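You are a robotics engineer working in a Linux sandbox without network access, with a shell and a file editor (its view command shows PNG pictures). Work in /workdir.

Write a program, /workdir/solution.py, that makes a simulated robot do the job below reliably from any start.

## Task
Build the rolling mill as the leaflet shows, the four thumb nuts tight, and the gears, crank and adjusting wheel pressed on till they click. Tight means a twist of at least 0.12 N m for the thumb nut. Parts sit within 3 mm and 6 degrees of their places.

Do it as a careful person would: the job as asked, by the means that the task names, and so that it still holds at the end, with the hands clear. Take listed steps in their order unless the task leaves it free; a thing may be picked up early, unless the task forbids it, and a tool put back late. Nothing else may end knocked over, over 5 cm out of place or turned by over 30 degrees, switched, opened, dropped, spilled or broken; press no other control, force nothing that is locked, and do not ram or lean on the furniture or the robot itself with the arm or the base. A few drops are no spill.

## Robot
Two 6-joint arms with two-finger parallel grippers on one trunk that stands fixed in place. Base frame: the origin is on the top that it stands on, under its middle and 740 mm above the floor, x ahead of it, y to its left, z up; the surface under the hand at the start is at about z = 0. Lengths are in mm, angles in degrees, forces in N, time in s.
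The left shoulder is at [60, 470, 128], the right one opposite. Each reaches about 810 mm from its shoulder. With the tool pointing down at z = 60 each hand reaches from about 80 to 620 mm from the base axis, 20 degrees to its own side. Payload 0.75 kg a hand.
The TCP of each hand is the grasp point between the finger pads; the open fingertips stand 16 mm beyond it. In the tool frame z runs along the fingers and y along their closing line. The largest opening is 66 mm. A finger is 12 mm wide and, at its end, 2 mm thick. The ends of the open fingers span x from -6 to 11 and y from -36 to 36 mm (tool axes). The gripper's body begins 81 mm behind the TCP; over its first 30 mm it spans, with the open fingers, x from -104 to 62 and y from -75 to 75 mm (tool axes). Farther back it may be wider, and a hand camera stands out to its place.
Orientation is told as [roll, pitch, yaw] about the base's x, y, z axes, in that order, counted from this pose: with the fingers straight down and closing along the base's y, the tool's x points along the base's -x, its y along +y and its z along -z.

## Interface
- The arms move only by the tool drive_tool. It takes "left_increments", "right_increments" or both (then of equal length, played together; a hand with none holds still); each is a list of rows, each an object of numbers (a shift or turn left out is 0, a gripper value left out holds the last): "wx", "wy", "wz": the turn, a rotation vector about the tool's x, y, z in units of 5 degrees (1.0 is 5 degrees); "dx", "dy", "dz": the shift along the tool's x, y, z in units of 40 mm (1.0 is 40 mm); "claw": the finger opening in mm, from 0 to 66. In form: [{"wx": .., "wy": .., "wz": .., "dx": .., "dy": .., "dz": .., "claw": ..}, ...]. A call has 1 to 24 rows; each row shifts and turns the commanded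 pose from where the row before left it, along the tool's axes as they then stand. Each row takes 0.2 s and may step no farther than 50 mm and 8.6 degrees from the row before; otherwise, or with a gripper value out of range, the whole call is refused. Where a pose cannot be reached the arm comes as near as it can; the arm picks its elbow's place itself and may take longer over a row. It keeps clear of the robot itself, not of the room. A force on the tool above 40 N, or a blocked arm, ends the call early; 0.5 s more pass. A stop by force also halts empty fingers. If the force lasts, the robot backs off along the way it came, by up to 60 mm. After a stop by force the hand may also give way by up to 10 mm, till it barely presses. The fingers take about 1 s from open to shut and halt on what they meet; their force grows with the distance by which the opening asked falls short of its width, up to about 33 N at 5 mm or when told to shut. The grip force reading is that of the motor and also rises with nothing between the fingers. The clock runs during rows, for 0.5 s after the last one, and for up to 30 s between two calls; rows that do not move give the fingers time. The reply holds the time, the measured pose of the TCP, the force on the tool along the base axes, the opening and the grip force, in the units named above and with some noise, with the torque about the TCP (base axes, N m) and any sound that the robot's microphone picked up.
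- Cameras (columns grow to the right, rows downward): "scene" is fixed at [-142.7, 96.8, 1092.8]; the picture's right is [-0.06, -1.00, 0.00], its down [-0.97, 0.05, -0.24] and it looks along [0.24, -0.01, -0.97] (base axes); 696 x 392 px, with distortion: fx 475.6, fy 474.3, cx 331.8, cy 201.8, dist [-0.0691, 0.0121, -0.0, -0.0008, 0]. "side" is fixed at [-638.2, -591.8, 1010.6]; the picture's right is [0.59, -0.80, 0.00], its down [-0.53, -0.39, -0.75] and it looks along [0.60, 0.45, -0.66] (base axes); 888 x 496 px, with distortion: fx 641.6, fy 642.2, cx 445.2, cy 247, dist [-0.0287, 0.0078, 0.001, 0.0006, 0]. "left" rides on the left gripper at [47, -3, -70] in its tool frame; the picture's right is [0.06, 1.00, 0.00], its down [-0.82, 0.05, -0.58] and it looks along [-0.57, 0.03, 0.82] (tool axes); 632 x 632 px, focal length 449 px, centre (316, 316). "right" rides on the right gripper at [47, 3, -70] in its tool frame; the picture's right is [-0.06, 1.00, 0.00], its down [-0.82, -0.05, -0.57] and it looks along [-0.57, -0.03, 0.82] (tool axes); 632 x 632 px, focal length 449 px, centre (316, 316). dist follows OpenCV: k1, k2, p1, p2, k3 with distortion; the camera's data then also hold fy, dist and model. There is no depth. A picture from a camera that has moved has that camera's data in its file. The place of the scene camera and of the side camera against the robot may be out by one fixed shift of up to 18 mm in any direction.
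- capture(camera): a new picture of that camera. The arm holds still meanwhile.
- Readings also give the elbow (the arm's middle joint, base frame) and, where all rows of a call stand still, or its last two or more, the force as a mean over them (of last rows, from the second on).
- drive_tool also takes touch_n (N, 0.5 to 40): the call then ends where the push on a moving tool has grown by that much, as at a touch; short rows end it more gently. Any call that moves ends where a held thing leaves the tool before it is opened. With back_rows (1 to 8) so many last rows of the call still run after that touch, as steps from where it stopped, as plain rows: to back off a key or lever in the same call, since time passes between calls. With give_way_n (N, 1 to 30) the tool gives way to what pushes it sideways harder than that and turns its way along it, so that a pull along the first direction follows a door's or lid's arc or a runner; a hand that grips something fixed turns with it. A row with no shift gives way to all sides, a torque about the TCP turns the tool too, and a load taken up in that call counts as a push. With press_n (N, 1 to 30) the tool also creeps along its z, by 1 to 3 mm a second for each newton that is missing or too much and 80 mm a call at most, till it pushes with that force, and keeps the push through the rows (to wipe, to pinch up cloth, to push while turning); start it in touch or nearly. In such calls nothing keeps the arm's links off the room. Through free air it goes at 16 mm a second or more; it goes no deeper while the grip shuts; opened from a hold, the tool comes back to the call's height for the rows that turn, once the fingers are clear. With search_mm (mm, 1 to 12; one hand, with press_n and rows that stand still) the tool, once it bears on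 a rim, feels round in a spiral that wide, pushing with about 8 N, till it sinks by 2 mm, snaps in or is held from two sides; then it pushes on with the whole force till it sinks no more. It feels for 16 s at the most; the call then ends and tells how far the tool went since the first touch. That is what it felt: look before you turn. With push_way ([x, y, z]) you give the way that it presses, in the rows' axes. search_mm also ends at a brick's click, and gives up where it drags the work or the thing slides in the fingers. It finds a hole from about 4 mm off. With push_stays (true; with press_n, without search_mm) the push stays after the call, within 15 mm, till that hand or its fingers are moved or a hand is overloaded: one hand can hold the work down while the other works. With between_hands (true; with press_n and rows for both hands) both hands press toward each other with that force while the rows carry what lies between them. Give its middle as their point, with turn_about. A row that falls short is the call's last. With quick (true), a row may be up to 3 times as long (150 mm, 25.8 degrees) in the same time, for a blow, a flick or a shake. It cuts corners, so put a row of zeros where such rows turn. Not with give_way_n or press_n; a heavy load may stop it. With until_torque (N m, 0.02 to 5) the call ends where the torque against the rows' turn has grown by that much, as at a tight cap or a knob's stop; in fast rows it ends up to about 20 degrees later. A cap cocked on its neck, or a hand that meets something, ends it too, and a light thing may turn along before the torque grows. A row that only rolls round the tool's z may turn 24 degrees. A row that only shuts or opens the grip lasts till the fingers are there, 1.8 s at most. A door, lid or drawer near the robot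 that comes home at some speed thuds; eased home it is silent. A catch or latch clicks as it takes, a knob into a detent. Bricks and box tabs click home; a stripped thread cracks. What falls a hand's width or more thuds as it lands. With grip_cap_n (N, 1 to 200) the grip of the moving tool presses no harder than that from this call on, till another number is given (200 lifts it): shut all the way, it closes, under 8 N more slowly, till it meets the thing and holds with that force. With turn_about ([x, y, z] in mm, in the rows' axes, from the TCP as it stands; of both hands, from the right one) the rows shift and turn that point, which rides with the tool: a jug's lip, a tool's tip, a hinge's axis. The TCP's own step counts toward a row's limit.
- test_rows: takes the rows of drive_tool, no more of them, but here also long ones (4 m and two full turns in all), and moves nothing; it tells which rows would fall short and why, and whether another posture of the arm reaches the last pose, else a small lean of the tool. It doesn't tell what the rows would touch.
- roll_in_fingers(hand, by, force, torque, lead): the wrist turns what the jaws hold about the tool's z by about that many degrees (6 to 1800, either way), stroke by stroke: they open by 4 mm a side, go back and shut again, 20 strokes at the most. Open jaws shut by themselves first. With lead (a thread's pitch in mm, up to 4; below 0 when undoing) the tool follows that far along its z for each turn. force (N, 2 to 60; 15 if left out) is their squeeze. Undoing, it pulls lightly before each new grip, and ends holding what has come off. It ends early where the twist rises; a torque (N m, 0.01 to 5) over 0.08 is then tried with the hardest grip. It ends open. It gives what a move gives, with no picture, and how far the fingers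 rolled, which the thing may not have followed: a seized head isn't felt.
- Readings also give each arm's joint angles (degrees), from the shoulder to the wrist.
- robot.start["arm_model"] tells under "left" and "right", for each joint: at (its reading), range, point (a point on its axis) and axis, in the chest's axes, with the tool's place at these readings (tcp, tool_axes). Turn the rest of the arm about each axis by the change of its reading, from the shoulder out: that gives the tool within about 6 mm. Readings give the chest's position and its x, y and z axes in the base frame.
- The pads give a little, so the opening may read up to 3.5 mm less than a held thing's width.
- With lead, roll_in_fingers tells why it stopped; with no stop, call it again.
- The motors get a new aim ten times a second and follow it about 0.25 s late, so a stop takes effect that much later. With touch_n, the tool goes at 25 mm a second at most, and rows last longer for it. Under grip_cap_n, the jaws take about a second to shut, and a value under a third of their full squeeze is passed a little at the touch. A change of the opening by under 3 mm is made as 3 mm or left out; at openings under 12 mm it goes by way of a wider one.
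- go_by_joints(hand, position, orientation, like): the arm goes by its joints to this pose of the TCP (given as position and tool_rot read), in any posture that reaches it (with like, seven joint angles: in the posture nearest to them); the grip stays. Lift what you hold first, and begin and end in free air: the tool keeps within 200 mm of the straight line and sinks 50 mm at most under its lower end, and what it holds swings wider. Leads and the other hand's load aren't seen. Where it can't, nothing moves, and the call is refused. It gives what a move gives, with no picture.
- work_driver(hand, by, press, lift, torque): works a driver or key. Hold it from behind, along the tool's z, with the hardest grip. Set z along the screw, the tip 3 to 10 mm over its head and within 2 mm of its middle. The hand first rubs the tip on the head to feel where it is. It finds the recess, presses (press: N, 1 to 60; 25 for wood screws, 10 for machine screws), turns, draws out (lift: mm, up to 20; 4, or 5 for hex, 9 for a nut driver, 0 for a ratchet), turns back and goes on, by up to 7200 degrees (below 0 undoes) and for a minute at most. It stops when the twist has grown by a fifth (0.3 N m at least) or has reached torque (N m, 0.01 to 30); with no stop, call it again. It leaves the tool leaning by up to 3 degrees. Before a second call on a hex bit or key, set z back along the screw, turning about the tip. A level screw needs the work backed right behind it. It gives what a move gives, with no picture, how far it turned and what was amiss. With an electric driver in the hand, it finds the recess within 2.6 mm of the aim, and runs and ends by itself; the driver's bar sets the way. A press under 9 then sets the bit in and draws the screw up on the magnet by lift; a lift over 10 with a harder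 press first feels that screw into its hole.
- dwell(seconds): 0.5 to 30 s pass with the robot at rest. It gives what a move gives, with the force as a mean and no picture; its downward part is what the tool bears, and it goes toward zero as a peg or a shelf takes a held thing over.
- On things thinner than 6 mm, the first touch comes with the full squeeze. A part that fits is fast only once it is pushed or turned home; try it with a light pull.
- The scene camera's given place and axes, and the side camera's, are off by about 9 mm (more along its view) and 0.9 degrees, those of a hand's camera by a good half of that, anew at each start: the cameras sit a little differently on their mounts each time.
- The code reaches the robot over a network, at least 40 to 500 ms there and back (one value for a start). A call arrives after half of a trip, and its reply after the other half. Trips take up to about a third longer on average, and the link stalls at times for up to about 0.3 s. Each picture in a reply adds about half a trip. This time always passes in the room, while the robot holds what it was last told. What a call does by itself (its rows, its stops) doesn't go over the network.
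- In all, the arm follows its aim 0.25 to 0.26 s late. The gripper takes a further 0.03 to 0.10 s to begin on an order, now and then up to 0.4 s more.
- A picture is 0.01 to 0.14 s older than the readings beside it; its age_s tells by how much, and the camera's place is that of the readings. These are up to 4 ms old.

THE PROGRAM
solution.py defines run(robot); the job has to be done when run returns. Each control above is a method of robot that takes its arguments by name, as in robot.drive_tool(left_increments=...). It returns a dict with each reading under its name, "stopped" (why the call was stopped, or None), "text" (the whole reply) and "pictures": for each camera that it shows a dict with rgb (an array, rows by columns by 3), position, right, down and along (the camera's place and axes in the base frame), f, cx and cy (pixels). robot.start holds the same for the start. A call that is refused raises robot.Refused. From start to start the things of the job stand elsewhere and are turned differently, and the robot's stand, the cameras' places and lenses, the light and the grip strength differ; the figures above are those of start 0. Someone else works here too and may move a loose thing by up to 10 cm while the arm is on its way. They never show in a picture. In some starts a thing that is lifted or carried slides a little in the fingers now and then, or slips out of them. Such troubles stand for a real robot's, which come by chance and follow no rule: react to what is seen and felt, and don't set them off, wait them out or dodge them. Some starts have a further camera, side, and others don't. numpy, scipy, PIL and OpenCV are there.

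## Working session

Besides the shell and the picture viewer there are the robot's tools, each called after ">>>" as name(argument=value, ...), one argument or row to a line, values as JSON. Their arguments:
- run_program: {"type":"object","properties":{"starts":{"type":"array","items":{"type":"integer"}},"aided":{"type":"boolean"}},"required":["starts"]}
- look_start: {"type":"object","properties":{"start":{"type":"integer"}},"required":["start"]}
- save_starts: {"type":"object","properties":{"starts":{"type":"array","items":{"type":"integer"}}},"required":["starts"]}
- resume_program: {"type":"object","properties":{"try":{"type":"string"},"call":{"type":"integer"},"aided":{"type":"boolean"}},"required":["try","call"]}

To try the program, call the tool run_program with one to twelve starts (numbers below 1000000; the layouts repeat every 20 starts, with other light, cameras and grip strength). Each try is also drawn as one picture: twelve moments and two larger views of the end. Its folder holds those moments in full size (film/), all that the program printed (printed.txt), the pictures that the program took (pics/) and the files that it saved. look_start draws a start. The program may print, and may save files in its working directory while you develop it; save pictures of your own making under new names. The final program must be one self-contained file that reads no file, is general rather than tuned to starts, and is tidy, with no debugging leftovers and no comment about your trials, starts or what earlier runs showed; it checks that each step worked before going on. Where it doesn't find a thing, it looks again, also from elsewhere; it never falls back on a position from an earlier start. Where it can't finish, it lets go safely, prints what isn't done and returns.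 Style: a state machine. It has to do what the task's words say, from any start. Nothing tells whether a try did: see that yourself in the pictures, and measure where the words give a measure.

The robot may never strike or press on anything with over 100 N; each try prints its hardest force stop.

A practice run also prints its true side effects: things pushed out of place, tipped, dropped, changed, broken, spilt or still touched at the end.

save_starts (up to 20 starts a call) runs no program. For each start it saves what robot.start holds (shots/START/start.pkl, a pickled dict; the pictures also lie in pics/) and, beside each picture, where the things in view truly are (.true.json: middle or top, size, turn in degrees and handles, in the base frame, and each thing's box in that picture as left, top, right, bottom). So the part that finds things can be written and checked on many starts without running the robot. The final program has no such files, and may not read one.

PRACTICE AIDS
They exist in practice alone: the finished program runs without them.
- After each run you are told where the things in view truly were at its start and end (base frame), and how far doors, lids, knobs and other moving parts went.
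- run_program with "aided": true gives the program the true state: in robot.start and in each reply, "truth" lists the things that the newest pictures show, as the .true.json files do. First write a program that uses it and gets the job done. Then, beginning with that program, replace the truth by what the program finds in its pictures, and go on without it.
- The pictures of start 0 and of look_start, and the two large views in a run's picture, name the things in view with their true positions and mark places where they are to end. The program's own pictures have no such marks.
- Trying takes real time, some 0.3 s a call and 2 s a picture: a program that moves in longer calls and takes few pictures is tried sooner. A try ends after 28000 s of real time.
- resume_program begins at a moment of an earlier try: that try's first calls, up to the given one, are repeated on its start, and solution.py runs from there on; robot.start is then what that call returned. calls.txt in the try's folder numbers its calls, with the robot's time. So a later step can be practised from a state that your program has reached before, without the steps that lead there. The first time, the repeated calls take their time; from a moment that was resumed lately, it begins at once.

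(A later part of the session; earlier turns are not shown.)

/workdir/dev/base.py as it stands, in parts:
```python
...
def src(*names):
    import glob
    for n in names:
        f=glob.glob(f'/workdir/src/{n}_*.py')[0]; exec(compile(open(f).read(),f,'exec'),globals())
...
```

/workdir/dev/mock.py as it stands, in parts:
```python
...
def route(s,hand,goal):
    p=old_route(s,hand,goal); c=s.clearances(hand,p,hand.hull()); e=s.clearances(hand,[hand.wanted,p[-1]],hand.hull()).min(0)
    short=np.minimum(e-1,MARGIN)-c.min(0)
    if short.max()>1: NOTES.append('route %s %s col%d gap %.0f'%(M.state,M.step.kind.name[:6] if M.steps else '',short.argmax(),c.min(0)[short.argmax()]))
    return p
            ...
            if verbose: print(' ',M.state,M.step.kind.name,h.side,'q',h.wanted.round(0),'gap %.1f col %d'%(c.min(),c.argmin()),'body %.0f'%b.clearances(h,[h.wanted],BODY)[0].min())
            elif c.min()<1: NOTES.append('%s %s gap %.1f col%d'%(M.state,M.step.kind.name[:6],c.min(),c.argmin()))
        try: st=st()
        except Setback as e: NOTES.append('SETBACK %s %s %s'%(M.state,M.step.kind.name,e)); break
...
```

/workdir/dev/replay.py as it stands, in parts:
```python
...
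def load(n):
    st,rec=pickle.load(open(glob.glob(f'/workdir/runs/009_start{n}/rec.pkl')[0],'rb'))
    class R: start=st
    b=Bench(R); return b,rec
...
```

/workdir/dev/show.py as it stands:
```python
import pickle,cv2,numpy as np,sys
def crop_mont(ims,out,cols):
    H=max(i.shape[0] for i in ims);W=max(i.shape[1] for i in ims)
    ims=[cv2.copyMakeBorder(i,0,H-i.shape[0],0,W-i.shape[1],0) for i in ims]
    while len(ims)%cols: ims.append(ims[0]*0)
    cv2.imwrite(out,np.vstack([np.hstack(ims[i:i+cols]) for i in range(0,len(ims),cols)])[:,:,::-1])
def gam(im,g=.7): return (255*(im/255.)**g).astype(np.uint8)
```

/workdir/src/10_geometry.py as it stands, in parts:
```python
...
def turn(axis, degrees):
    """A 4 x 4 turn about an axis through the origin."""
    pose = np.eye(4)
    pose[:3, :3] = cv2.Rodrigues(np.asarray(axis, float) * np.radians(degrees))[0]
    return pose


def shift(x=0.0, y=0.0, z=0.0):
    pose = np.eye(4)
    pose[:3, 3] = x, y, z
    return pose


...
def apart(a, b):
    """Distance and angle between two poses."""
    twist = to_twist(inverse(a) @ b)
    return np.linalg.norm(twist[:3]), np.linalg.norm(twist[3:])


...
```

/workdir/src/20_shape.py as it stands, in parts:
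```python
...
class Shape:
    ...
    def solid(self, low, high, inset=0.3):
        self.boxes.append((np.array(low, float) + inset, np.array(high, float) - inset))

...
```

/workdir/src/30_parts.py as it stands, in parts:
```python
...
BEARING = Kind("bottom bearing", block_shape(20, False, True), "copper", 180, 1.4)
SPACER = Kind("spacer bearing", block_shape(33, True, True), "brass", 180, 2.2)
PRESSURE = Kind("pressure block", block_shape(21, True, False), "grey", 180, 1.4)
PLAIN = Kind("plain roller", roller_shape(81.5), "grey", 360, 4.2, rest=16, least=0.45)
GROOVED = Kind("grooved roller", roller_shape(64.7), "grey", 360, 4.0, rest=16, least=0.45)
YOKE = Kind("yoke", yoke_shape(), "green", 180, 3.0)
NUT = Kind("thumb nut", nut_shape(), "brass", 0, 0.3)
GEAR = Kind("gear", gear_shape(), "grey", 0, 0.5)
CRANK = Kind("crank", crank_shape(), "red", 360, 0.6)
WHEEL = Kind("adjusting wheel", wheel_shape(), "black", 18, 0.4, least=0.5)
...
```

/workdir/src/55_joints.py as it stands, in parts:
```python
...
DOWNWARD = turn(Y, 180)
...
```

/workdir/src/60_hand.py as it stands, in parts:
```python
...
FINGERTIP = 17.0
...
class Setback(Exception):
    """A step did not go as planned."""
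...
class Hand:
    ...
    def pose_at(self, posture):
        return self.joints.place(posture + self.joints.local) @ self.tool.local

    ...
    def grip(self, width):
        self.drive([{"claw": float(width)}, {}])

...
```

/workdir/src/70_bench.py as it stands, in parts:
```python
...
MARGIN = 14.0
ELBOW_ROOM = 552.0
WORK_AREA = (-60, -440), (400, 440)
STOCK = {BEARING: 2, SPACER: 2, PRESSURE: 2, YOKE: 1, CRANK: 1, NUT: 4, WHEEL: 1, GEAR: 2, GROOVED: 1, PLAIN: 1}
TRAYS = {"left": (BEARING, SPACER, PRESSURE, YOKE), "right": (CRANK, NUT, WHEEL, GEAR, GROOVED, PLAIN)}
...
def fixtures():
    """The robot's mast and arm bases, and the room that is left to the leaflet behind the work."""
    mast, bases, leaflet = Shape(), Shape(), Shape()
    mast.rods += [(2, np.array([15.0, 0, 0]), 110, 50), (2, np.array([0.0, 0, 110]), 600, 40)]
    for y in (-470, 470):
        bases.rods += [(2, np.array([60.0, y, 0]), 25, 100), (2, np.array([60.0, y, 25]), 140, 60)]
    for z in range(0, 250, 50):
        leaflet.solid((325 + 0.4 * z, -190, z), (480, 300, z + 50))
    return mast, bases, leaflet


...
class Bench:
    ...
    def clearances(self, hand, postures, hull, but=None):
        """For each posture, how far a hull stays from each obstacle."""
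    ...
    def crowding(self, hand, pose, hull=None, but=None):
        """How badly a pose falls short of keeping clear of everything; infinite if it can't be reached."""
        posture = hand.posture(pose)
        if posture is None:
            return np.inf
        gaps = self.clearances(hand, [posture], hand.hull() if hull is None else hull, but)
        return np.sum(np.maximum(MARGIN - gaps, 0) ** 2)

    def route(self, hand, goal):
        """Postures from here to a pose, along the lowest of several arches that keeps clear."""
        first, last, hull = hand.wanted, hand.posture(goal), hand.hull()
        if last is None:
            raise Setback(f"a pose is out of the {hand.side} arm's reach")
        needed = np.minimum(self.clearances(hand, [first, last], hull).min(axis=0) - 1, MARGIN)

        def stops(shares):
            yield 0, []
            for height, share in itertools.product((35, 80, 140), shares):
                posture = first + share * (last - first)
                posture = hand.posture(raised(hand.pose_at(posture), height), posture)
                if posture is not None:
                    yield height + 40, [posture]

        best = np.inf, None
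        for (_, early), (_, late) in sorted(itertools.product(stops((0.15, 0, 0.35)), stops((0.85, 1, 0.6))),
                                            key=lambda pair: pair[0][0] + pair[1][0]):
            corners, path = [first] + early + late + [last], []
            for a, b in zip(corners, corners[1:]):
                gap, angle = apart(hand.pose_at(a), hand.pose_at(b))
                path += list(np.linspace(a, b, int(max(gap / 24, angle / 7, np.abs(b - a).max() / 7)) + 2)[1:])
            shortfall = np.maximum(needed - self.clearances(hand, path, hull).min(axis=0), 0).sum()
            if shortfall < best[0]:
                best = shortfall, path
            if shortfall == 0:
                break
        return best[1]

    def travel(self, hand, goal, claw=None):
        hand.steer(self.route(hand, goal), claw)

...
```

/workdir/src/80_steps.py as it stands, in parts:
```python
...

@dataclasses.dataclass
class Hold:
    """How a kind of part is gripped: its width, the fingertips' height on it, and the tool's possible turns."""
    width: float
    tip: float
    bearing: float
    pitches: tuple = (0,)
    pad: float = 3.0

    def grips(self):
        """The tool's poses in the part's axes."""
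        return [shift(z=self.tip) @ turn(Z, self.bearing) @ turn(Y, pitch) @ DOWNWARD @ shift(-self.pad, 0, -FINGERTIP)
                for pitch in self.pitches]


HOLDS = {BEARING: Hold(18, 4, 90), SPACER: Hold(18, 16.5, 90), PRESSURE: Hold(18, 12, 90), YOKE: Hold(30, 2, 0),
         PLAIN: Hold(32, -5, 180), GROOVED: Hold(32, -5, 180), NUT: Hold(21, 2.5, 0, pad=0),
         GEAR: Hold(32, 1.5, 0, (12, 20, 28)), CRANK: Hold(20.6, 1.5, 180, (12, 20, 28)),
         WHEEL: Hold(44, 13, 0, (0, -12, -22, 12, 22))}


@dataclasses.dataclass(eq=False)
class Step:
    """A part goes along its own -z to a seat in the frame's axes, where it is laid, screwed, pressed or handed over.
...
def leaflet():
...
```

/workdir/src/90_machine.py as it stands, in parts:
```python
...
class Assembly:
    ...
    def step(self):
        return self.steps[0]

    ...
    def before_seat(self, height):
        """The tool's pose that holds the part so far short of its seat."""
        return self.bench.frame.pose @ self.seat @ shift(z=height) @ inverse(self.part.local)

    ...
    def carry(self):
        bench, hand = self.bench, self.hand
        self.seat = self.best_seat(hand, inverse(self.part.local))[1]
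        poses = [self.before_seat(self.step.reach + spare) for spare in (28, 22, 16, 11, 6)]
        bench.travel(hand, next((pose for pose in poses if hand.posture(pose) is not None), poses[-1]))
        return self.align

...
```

```bash
cd /workdir; python3 - <<'EOF'
p='src/70_bench.py'; s=open(p).read()
a=s.index("    def route(self"); b=s.index("    def travel(self")
s=s[:a]+'''    def route(self, hand, goal):
        """Postures from here to a pose, along the shortest of many detours that keeps clear."""
        first, last, hull = hand.wanted, hand.posture(goal), hand.hull()
        if last is None:
            raise Setback(f"a pose is out of the {hand.side} arm's reach")
        needed = np.minimum(self.clearances(hand, [first, last], hull).min(axis=0) - 1, MARGIN)
        stops = [first]
        for share, (ahead, up) in itertools.product((0, 0.15, 0.35, 0.6, 0.85, 1), DETOURS):
            posture = first + share * (last - first)
            stops.append(hand.posture(shift(ahead, 0, up) @ hand.pose_at(posture), posture))
        stops = [posture for posture in stops if posture is not None] + [last]
        poses, end = [hand.pose_at(posture) for posture in stops], len(stops) - 1

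        @functools.cache
        def leg(a, b):
            gap, angle = apart(poses[a], poses[b])
            count = int(max(gap / 24, angle / 7, np.abs(stops[b] - stops[a]).max() / 7)) + 1
            path = list(np.linspace(stops[a], stops[b], count + 1)[1:])
            return np.maximum(needed - self.clearances(hand, path, hull).min(axis=0), 0).sum(), path

        ways = [list(zip((0, *via), (*via, end))) for count in range(3) for via in itertools.combinations(range(1, end), count)]
        ways.sort(key=lambda way: sum(np.linalg.norm((poses[a] - poses[b])[:3, 3]) + 10 for a, b in way))
        way = next((way for way in ways if all(leg(a, b)[0] == 0 for a, b in way)), None)
        way = way or min(ways, key=lambda way: sum(leg(a, b)[0] for a, b in way))
        return [posture for a, b in way for posture in leg(a, b)[1]]

'''+s[b:]
s=s.replace("ELBOW_ROOM = 552.0\n","ELBOW_ROOM = 552.0\nDETOURS = (0, 35), (0, 80), (0, 140), (50, 20), (60, 90), (130, 60), (130, 140)\n")
open(p,'w').write(s)
p='src/80_steps.py'; s=open(p).read()
s=s.replace("Hold(32, 1.5, 0,","Hold(32, 2.3, 0,").replace("Hold(20.6, 1.5, 180","Hold(20.6, 2.3, 180"); open(p,'w').write(s)
EOF
(python3 dev/mock.py 0 1 2 3 4 5 6 7 8 9 > /tmp/m1.txt &  python3 dev/mock.py 10 11 12 13 14 15 16 17 18 19 > /tmp/m2.txt; wait); cat /tmp/m1.txt /tmp/m2.txt
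```

```text
0 [129.  60.] -80 calls 526 q3 22 25s ['release spacer gap 0.5 col11', 'release spacer gap 0.5 col11', 'release pressu gap -0.5 col12', 'release pressu gap -0.5 col12', 'release thumb  gap -1.3 col14', 'release thumb  gap -1.3 col14', 'release gear gap -0.3 col9', 'release gear gap -0.3 col9']
1 [203.  16.] -117 calls 523 q3 42 32s ['release spacer gap 0.5 col11', 'release spacer gap 0.5 col11', 'release pressu gap -0.5 col12', 'release pressu gap -0.5 col12', 'release thumb  gap -1.3 col14', 'release thumb  gap -1.3 col14', 'release gear gap -0.3 col9', 'release gear gap -0.3 col9']
2 [174.  17.] -99 calls 524 q3 46 25s ['release spacer gap 0.5 col11', 'release spacer gap 0.5 col11', 'release pressu gap -0.5 col12', 'release pressu gap -0.5 col12', 'release thumb  gap -1.3 col14', 'release thumb  gap -1.3 col14', 'release gear gap -0.3 col9', 'release gear gap -0.3 col11']
3 [154.  36.] -103 calls 524 q3 36 40s ['release spacer gap 0.5 col11', 'release spacer gap 0.5 col11', 'release pressu gap -0.5 col12', 'release pressu gap -0.5 col12', 'release thumb  gap -1.3 col14', 'release thumb  gap -1.3 col14', 'release gear gap -0.3 col9', 'release gear gap -0.3 col9', 'grasp crank gap -0.2 col2']
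4 [131.  22.] -70 calls 528 q3 47 28s ['release spacer gap 0.5 col11', 'release spacer gap 0.5 col11', 'release pressu gap -0.5 col12', 'release pressu gap -0.5 col12', 'release thumb  gap -1.3 col14', 'release thumb  gap -1.3 col14', 'release gear gap -0.3 col9', 'release gear gap -0.3 col9', 'grasp crank gap 0.3 col2']
5 [154.  26.] -107 calls 527 q3 43 30s ['release spacer gap 0.5 col11', 'release spacer gap 0.5 col11', 'release pressu gap -0.5 col12', 'release pressu gap -0.5 col12', 'release thumb  gap -1.3 col14', 'release thumb  gap -1.3 col14', 'release gear gap -0.3 col7', 'release gear gap -0.3 col8', 'grasp crank gap -3.6 col2']
6 [169.  -2.] -61 calls 527 q3 35 59s ['release spacer gap 0.5 col11', 'release spacer gap 0.5 col11', 'release pressu gap -0.5 col12', 'release pressu gap -0.5 col12', 'release thumb  gap -1.3 col14', 'release thumb  gap -1.3 col14', 'route carry gear col4 gap -6', 'release gear gap -0.3 col7', 'route reach gear col4 gap -16', 'route carry gear col4 gap -6', 'release gear gap -0.3 col11']
7 [158.  34.] -65 calls 533 q3 37 54s ['release spacer gap 0.5 col11', 'release spacer gap 0.5 col11', 'release pressu gap -0.5 col12', 'release pressu gap -0.5 col12', 'release thumb  gap -1.3 col14', 'release thumb  gap -1.3 col14', 'route reach thumb  col2 gap 11', 'route carry thumb  col2 gap 11', 'release gear gap -0.3 col7', 'route reach gear col4 gap 9', 'release gear gap -0.3 col11', 'grasp crank gap -1.0 col2']
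8 [173.   8.] -94 calls 530 q3 41 25s ['release spacer gap 0.5 col11', 'release spacer gap 0.5 col11', 'release pressu gap -0.5 col12', 'release pressu gap -0.5 col12', 'release thumb  gap -1.3 col14', 'release thumb  gap -1.3 col14', 'release gear gap -0.3 col9', 'release gear gap -0.3 col9']
9 [188.  47.] -114 calls 522 q3 25 26s ['release spacer gap 0.5 col11', 'release spacer gap 0.5 col11', 'release pressu gap -0.5 col12', 'release pressu gap -0.5 col12', 'release thumb  gap -1.3 col14', 'release thumb  gap -1.3 col14', 'release gear gap -0.3 col7', 'release gear gap -0.3 col9']
10 [153.  26.] -76 calls 525 q3 43 26s ['release spacer gap 0.5 col11', 'release spacer gap 0.5 col11', 'release pressu gap -0.5 col12', 'release pressu gap -0.5 col12', 'release thumb  gap -1.3 col14', 'release thumb  gap -1.3 col14', 'release gear gap -0.3 col9', 'release gear gap -0.3 col9']
11 [158.  21.] -69 calls 533 q3 45 29s ['release spacer gap 0.5 col11', 'release spacer gap 0.5 col11', 'release pressu gap -0.5 col12', 'release pressu gap -0.5 col12', 'release thumb  gap -1.3 col14', 'release thumb  gap -1.3 col14', 'release gear gap -0.3 col7', 'release gear gap -0.3 col11']
12 [172.  46.] -116 calls 524 q3 22 35s ['release spacer gap 0.5 col11', 'release spacer gap 0.5 col11', 'release pressu gap -0.5 col12', 'release pressu gap -0.5 col12', 'release thumb  gap -1.3 col14', 'release thumb  gap -1.3 col14', 'route reach thumb  col2 gap 11', 'release gear gap -0.3 col7', 'release gear gap -0.3 col11', 'grasp crank gap -1.2 col2']
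13 [202.  14.] -62 calls 528 q3 39 71s ['release spacer gap 0.5 col11', 'release spacer gap 0.5 col11', 'release pressu gap -0.5 col12', 'release pressu gap -0.5 col12', 'release thumb  gap -1.3 col14', 'release thumb  gap -1.3 col14', 'route carry gear col4 gap -5', 'release gear gap -0.9 col9', 'route reach gear col12 gap 12', 'route carry gear col4 gap 11', 'release gear gap -0.3 col9', 'route reach crank col19 gap 12', 'grasp crank gap -22.5 col2']
14 [189.  14.] -68 calls 536 q3 42 49s ['release spacer gap 0.5 col11', 'release spacer gap 0.5 col11', 'release pressu gap -0.5 col12', 'release pressu gap -0.5 col12', 'release thumb  gap -1.3 col14', 'release thumb  gap -1.3 col14', 'route carry gear col4 gap 4', 'release gear gap -0.3 col6', 'route reach gear col4 gap 13', 'release gear gap -0.3 col10']
15 [134.  11.] -88 calls 530 q3 47 43s ['release spacer gap 0.5 col11', 'release spacer gap 0.5 col11', 'release pressu gap -0.5 col12', 'release pressu gap -0.5 col12', 'release thumb  gap -1.3 col14', 'release thumb  gap -1.3 col14', 'route reach thumb  col2 gap 13', 'route carry thumb  col2 gap 13', 'release gear gap -0.3 col7', 'release gear gap -0.3 col11', 'grasp crank gap -7.1 col2']
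16 [180.  -2.] -64 calls 531 q3 32 49s ['release spacer gap 0.5 col11', 'release spacer gap 0.5 col11', 'release pressu gap -0.5 col12', 'release pressu gap -0.5 col12', 'release thumb  gap -1.3 col14', 'release thumb  gap -1.3 col14', 'route carry gear col4 gap -3', 'release gear gap -0.3 col7', 'route reach gear col4 gap 11', 'release gear gap -0.3 col9']
17 [141.  29.] -95 calls 525 q3 43 25s ['release spacer gap 0.5 col11', 'release spacer gap 0.5 col11', 'release pressu gap -0.5 col12', 'release pressu gap -0.5 col12', 'release thumb  gap -1.3 col14', 'release thumb  gap -1.3 col14', 'release gear gap -0.3 col7', 'release gear gap -0.3 col11', 'grasp crank gap -4.8 col2']
18 [202.  39.] -115 calls 521 q3 26 29s ['release spacer gap 0.5 col11', 'release spacer gap 0.5 col11', 'release pressu gap -0.5 col12', 'release pressu gap -0.5 col12', 'release thumb  gap -1.3 col14', 'release thumb  gap -1.3 col14', 'route reach thumb  col2 gap 12', 'release gear gap -0.3 col7', 'release gear gap -0.3 col11', 'grasp crank gap -4.2 col2']
19 [187.  10.] -79 calls 533 q3 40 38s ['release spacer gap 0.5 col11', 'release spacer gap 0.5 col11', 'release pressu gap -0.5 col12', 'release pressu gap -0.5 col12', 'release thumb  gap -1.3 col14', 'release thumb  gap -1.3 col14', 'route carry gear col4 gap 13', 'release gear gap -0.3 col7', 'release gear gap -0.3 col11']
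```

```bash
cd /workdir; cat > /tmp/leaf.py <<'EOF'
exec(open('/workdir/dev/base.py').read()); src('10')
ims=[]
for n in (6,13,16,14,5,15):
    s=pickle.load(open(f'shots/{n}/start.pkl','rb')); p=s['pictures']['scene']; im=gam(p['rgb']).copy()
    R=np.column_stack([p[k] for k in('right','down','along')]); 
    def pr(P): 
        return cv2.projectPoints((np.array(P,float)-p['position'])@R,np.zeros(3),np.zeros(3),np.array([[p['f'],0,p['cx']],[0,p.get('fy',p['f']),p['cy']],[0,0,1]]),np.array(p['dist'],float))[0][:,0]
    im=cv2.resize(im,None,fx=2,fy=2,interpolation=cv2.INTER_CUBIC)
    cv2.polylines(im,[(2*pr([(325,-190,0),(325,300,0),(480,300,0),(480,-190,0)])).astype(np.int32)],True,(255,0,0),1)
    a=np.linspace(0,6.3,30)
    cv2.polylines(im,[(2*pr(np.c_[15+50*np.cos(a),50*np.sin(a),0*a+30])).astype(np.int32)],True,(255,255,0),1)
    ims.append(im[60:600,400:1100])
cv2.imwrite('pics/a.png',np.vstack([np.hstack(ims[:3]),np.hstack(ims[3:])])[...,::-1])
EOF
python3 /tmp/leaf.py
```

```text
(no output)
```

View /workdir/pics/a.png

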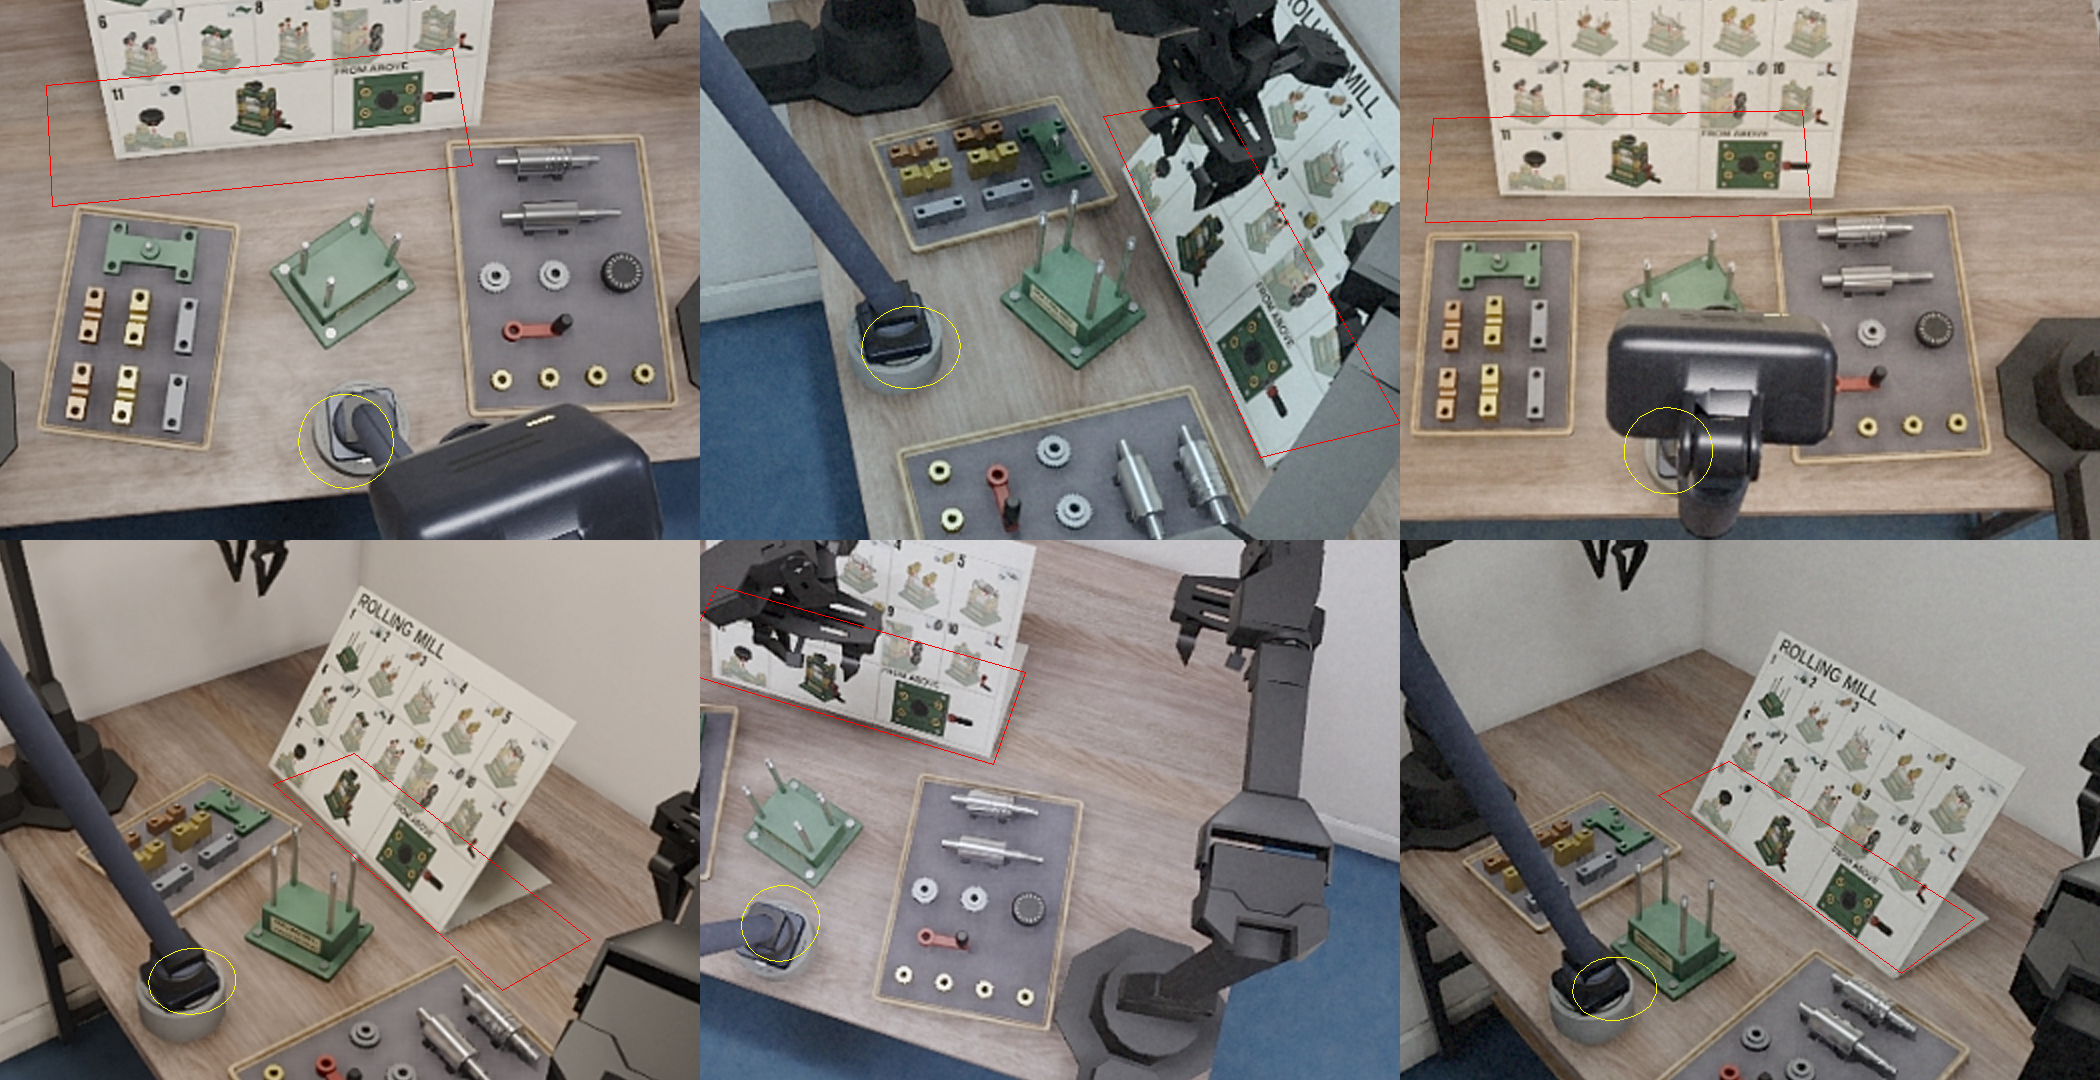

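```bash
cd /workdir; python3 - <<'EOF'
p='src/80_steps.py'; s=open(p).read()
a=s.index("@dataclasses.dataclass\nclass Hold"); b=s.index("@dataclasses.dataclass(eq=False)\nclass Step")
s=s[:a]+'''@dataclasses.dataclass
class Hold:
    """How a kind of part is gripped: its width, the fingertips' height on it, and the tool's possible turns."""
    width: float
    tip: float
    bearings: tuple = (0,)
    pitches: tuple = (0,)
    pad: float = 3.0

    def grips(self):
        """The tool's poses in the part's axes."""
        return [shift(z=self.tip) @ turn(Z, bearing) @ turn(Y, pitch) @ DOWNWARD @ shift(-self.pad, 0, -FINGERTIP)
                for bearing, pitch in itertools.product(self.bearings, self.pitches)]


HOLDS = {BEARING: Hold(18, 4, (90,)), SPACER: Hold(18, 16.5, (90,)), PRESSURE: Hold(18, 12, (90,)), YOKE: Hold(30, 2),
         PLAIN: Hold(32, -5, (180,)), GROOVED: Hold(32, -5, (180,)), NUT: Hold(21, 2.5, pad=0),
         GEAR: Hold(32, 2.3, pitches=(14, 20, 27, 34)), CRANK: Hold(20.6, 2.3, (180, 162, 198), (14, 20, 27, 34)),
         WHEEL: Hold(44, 13, pitches=(0, -12, -22, 12, 22))}


'''+s[b:]
open(p,'w').write(s)
p='src/70_bench.py'; s=open(p).read()
s=s.replace('''    for z in range(0, 250, 50):
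        leaflet.solid((325 + 0.4 * z, -190, z), (480, 300, z + 50))''','''    for z in range(0, 250, 25):
        leaflet.solid((330 + 0.42 * z, -230, z), (480, 300, z + 25))''')
open(p,'w').write(s)
p='src/90_machine.py'; s=open(p).read()
s=s.replace('''        poses = [self.before_seat(self.step.reach + spare) for spare in (28, 22, 16, 11, 6)]
        bench.travel(hand, next((pose for pose in poses if hand.posture(pose) is not None), poses[-1]))
''','''        spare = min((28, 22, 16, 11, 6), key=lambda spare: bench.crowding(hand, self.before_seat(self.step.reach + spare)) - 6 * spare)
        bench.travel(hand, self.before_seat(self.step.reach + spare))
''')
open(p,'w').write(s)
p='dev/mock.py'; s=open(p).read()
s=s.replace("if short.max()>1: NOTES.append('route %s %s col%d gap %.0f'%(M.state,M.step.kind.name[:6] if M.steps else '',short.argmax(),c.min(0)[short.argmax()]))",
"if c.min()<7: NOTES.append('route %s %s col%d gap %.0f (ends %.0f)'%(M.state,M.step.kind.name[:6] if M.steps else '',c.min(0).argmin(),c.min(),e[c.min(0).argmin()]))")
s=s.replace("elif c.min()<1: NOTES","elif c.min()<(-1.5 if M.state=='release' else 3) or c[2:5].min()<7: NOTES")
s=s.replace("        try: st=st()","        if M.state=='grasp' and M.part.kind in(GEAR,CRANK,WHEEL): NOTES.append('%s%.0f'%(M.part.kind.name[0],np.degrees(np.arccos(-M.grip[2,2]))))\n        try: st=st()")
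open(p,'w').write(s)
EOF
(python3 dev/mock.py 0 1 3 5 6 7 9 > /tmp/m1.txt &  python3 dev/mock.py 12 13 14 15 16 17 18 > /tmp/m2.txt; wait); cat /tmp/m1.txt /tmp/m2.txt
```

```text
0 [129.  60.] -80 calls 526 q3 22 30s ['route reach bottom col0 gap -20 (ends -20)', 'grasp thumb  gap 2.5 col14', 'route reach thumb  col0 gap -20 (ends -20)', 'grasp thumb  gap 2.5 col14', 'g14', 'g14', 'c14', 'route reach adjust col0 gap 1 (ends 1)', 'a0']
1 [203.  16.] -117 calls 523 q3 42 39s ['route reach bottom col0 gap -4 (ends -4)', 'route reach thumb  col0 gap -23 (ends -23)', 'grasp thumb  gap 2.5 col14', 'grasp thumb  gap 2.5 col14', 'g14', 'g14', 'c14', 'a0']
3 [154.  36.] -103 calls 523 q3 36 45s ['route reach bottom col0 gap -17 (ends -17)', 'route reach thumb  col0 gap -39 (ends -39)', 'route carry thumb  col0 gap -10 (ends -18)', 'grasp thumb  gap 2.5 col14', 'grasp thumb  gap 2.5 col14', 'g14', 'g14', 'c14', 'route reach adjust col0 gap -3 (ends -3)', 'a0']
5 [154.  26.] -107 calls 527 q3 43 32s ['grasp thumb  gap 2.5 col14', 'grasp thumb  gap 2.5 col14', 'route reach thumb  col0 gap -46 (ends -46)', 'route carry thumb  col0 gap -14 (ends -25)', 'g14', 'g14', 'c14', 'a0']
6 [169.  -2.] -61 calls 526 q3 35 66s ['route reach bottom col0 gap -15 (ends -15)', 'route reach thumb  col0 gap -34 (ends -34)', 'route carry thumb  col0 gap 4 (ends -12)', 'grasp thumb  gap 2.5 col14', 'grasp thumb  gap 2.5 col14', 'route reach gear col16 gap 2 (ends -0)', 'g14', 'g14', 'route carry gear col4 gap 5 (ends 54)', 'c14', 'route reach adjust col0 gap 0 (ends 0)', 'a0']
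7 [158.  34.] -65 calls 533 q3 37 44s ['route reach bottom col0 gap -1 (ends -1)', 'route reach thumb  col0 gap -34 (ends -34)', 'route carry thumb  col0 gap -9 (ends -13)', 'grasp thumb  gap 2.5 col14', 'grasp thumb  gap 2.5 col14', 'route reach gear col15 gap 6 (ends -0)', 'g14', 'g14', 'route carry gear col4 gap 6 (ends 6)', 'c14', 'route reach adjust col0 gap -9 (ends -9)', 'a0']
9 [188.  47.] -114 calls 522 q3 25 28s ['route reach bottom col0 gap -18 (ends -18)', 'grasp thumb  gap 2.5 col14', 'route reach thumb  col0 gap -10 (ends -10)', 'grasp thumb  gap 2.5 col14', 'g14', 'g14', 'c14', 'route reach adjust col0 gap -7 (ends -7)', 'a0']
12 [172.  46.] -116 calls 523 q3 22 40s ['route reach bottom col0 gap -20 (ends -20)', 'grasp thumb  gap 2.5 col14', 'route reach thumb  col0 gap -24 (ends -24)', 'route carry thumb  col0 gap 4 (ends -3)', 'grasp thumb  gap 2.5 col14', 'g14', 'g14', 'c14', 'route reach adjust col0 gap -13 (ends -13)', 'a0']
13 [202.  14.] -62 calls 522 q3 39 43s ['route reach bottom col0 gap 5 (ends 5)', 'route reach thumb  col0 gap -22 (ends -22)', 'route carry thumb  col0 gap 5 (ends 0)', 'grasp thumb  gap 2.5 col14', 'grasp thumb  gap 2.5 col14', 'route reach gear col16 gap 2 (ends -0)', 'g14', 'g20', 'route carry gear col4 gap 6 (ends 6)', 'c34', 'route carry crank col4 gap -12 (ends -12)', 'release crank gap -1.4 col4', 'route reach adjust col0 gap 4 (ends 4)', 'a0']
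14 [189.  14.] -68 calls 535 q3 42 32s ['route reach bottom col0 gap 1 (ends 1)', 'route reach thumb  col0 gap -16 (ends -16)', 'grasp thumb  gap 2.5 col14', 'grasp thumb  gap 2.5 col14', 'route reach gear col16 gap 6 (ends -0)', 'g14', 'g14', 'c14', 'route carry crank col4 gap 4 (ends 5)', 'a0']
15 [134.  11.] -88 calls 530 q3 47 46s ['route reach bottom col0 gap -15 (ends -15)', 'route reach thumb  col0 gap -37 (ends -37)', 'route carry thumb  col0 gap -6 (ends -16)', 'grasp thumb  gap 2.5 col14', 'grasp thumb  gap 2.5 col14', 'g14', 'g14', 'grasp crank gap 2.8 col11', 'c14', 'route carry crank col15 gap 4 (ends 4)', 'route reach adjust col0 gap -0 (ends -0)', 'a0']
16 [180.  -2.] -64 calls 528 q3 32 43s ['route reach bottom col0 gap 2 (ends 2)', 'grasp thumb  gap 2.5 col14', 'route reach thumb  col0 gap -30 (ends -30)', 'grasp thumb  gap 2.5 col14', 'route reach gear col16 gap 5 (ends -0)', 'g14', 'g14', 'c27', 'route carry crank col4 gap 7 (ends 7)', 'a0']
17 [141.  29.] -95 calls 524 q3 43 28s ['route reach bottom col0 gap -17 (ends -17)', 'grasp thumb  gap 2.5 col14', 'route reach thumb  col0 gap -26 (ends -26)', 'grasp thumb  gap 2.5 col14', 'g14', 'g14', 'grasp crank gap -9.0 col2', 'c14', 'a0']
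18 [202.  39.] -115 calls 521 q3 26 34s ['route reach bottom col0 gap -27 (ends -27)', 'route carry bottom col0 gap 7 (ends -5)', 'route reach thumb  col0 gap -31 (ends -31)', 'route carry thumb  col0 gap -1 (ends -10)', 'grasp thumb  gap 2.5 col14', 'grasp thumb  gap 2.5 col14', 'route reach gear col16 gap 7 (ends -0)', 'g14', 'g14', 'c14', 'route reach adjust col0 gap 1 (ends 1)', 'a0']
```

```bash
cd /workdir; grep -il "stopped\|blocked\|wall" runs/*/log.txt runs/*/printed.txt 2>/dev/null | head -20; grep -ih "stopped\|blocked\|wall" runs/*/log.txt runs/*/printed.txt | cut -c1-330 | head -12; cat > /tmp/wall.py <<'EOF'
exec(open('/workdir/dev/base.py').read()); src('10')
ims=[]
for n in range(20):
    s=pickle.load(open(f'shots/{n}/start.pkl','rb'))
    if 'side' not in s['pictures'] and n not in(13,14,15): continue
    p=s['pictures'].get('side',s['pictures']['scene']); im=gam(p['rgb']).copy()
    R=np.column_stack([p[k] for k in('right','down','along')]); 
    def pr(P): 
        return cv2.projectPoints((np.array(P,float)-p['position'])@R,np.zeros(3),np.zeros(3),np.array([[p['f'],0,p['cx']],[0,p.get('fy',p['f']),p['cy']],[0,0,1]]),np.array(p.get('dist',[0]*5),float))[0][:,0]
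    for y,c in((600,(255,0,0)),(650,(0,255,0)),(700,(0,0,255))):
      for sg in(1,-1):
        cv2.polylines(im,[pr([(x,sg*y,-740) for x in range(-700,200,50)]).astype(np.int32)],False,c,1)
        if y==600: cv2.polylines(im,[pr([(x,sg*y,0) for x in range(-100,700,50)]).astype(np.int32)],False,(255,255,0),1)
    cv2.putText(im,str(n),(5,25),0,.9,(255,255,0),2)
    ims.append(cv2.resize(im,(660,372),interpolation=cv2.INTER_AREA))
ims=ims[:9]
cv2.imwrite('pics/a.png',np.vstack([np.hstack(ims[i:i+3]) for i in(0,3,6)])[...,::-1])
EOF
python3 /tmp/wall.py
```

```text
runs/003_start0/printed.txt
runs/004_start8/printed.txt
runs/005_start8/printed.txt
dict_keys(['stopped', 'text', 't', 'left_position', 'left_tool_rot', 'left_wrist_force', 'left_wrist_torque', 'left_grip_width', 'left_gripper_force', 'left_joint angles', 'left_elbow', 'right_position', 'right_tool_rot', 'right_wrist_force', 'right_wrist_torque', 'right_grip_width', 'right_gripper_force', 'right_joint angles', 
dict_keys(['stopped', 'text', 'taken', 'truth', 'pictures'])
{'stopped': None, 'text': "right hand would fall short: row 1 (row 1: the arm would meet the robot's body; short by 102.0 mm and 15.0 degrees; no clear posture reaches the last pose from here)", 'right hand would fall short': "row 1 (row 1: the arm would meet the robot's body; short by 102.0 mm and 15.0 degrees; no clear posture
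{'stopped': None, 'text': "left hand would fall short: row 1 (row 1: the arm would meet the robot's body; short by 116.0 mm and 15.0 degrees; no clear posture reaches the last pose from here)", 'left hand would fall short': "row 1 (row 1: the arm would meet the robot's body; short by 116.0 mm and 15.0 degrees; no clear posture r
left [ 94.  263.7 101.8] [  0. -20. -90.] -> [95.1, 261.8, 95.6] [0.1, -14.7, -90.6] [-2.6, 0.0, -2.6] stopped in row 6 (left hand): the arm was blocked (upper arm on something outside); the commanded pose is now the measured one 168.2
    if r['stopped'] or np.linalg.norm(r[h+'_position']-p)>20: raise RuntimeError('off')
```

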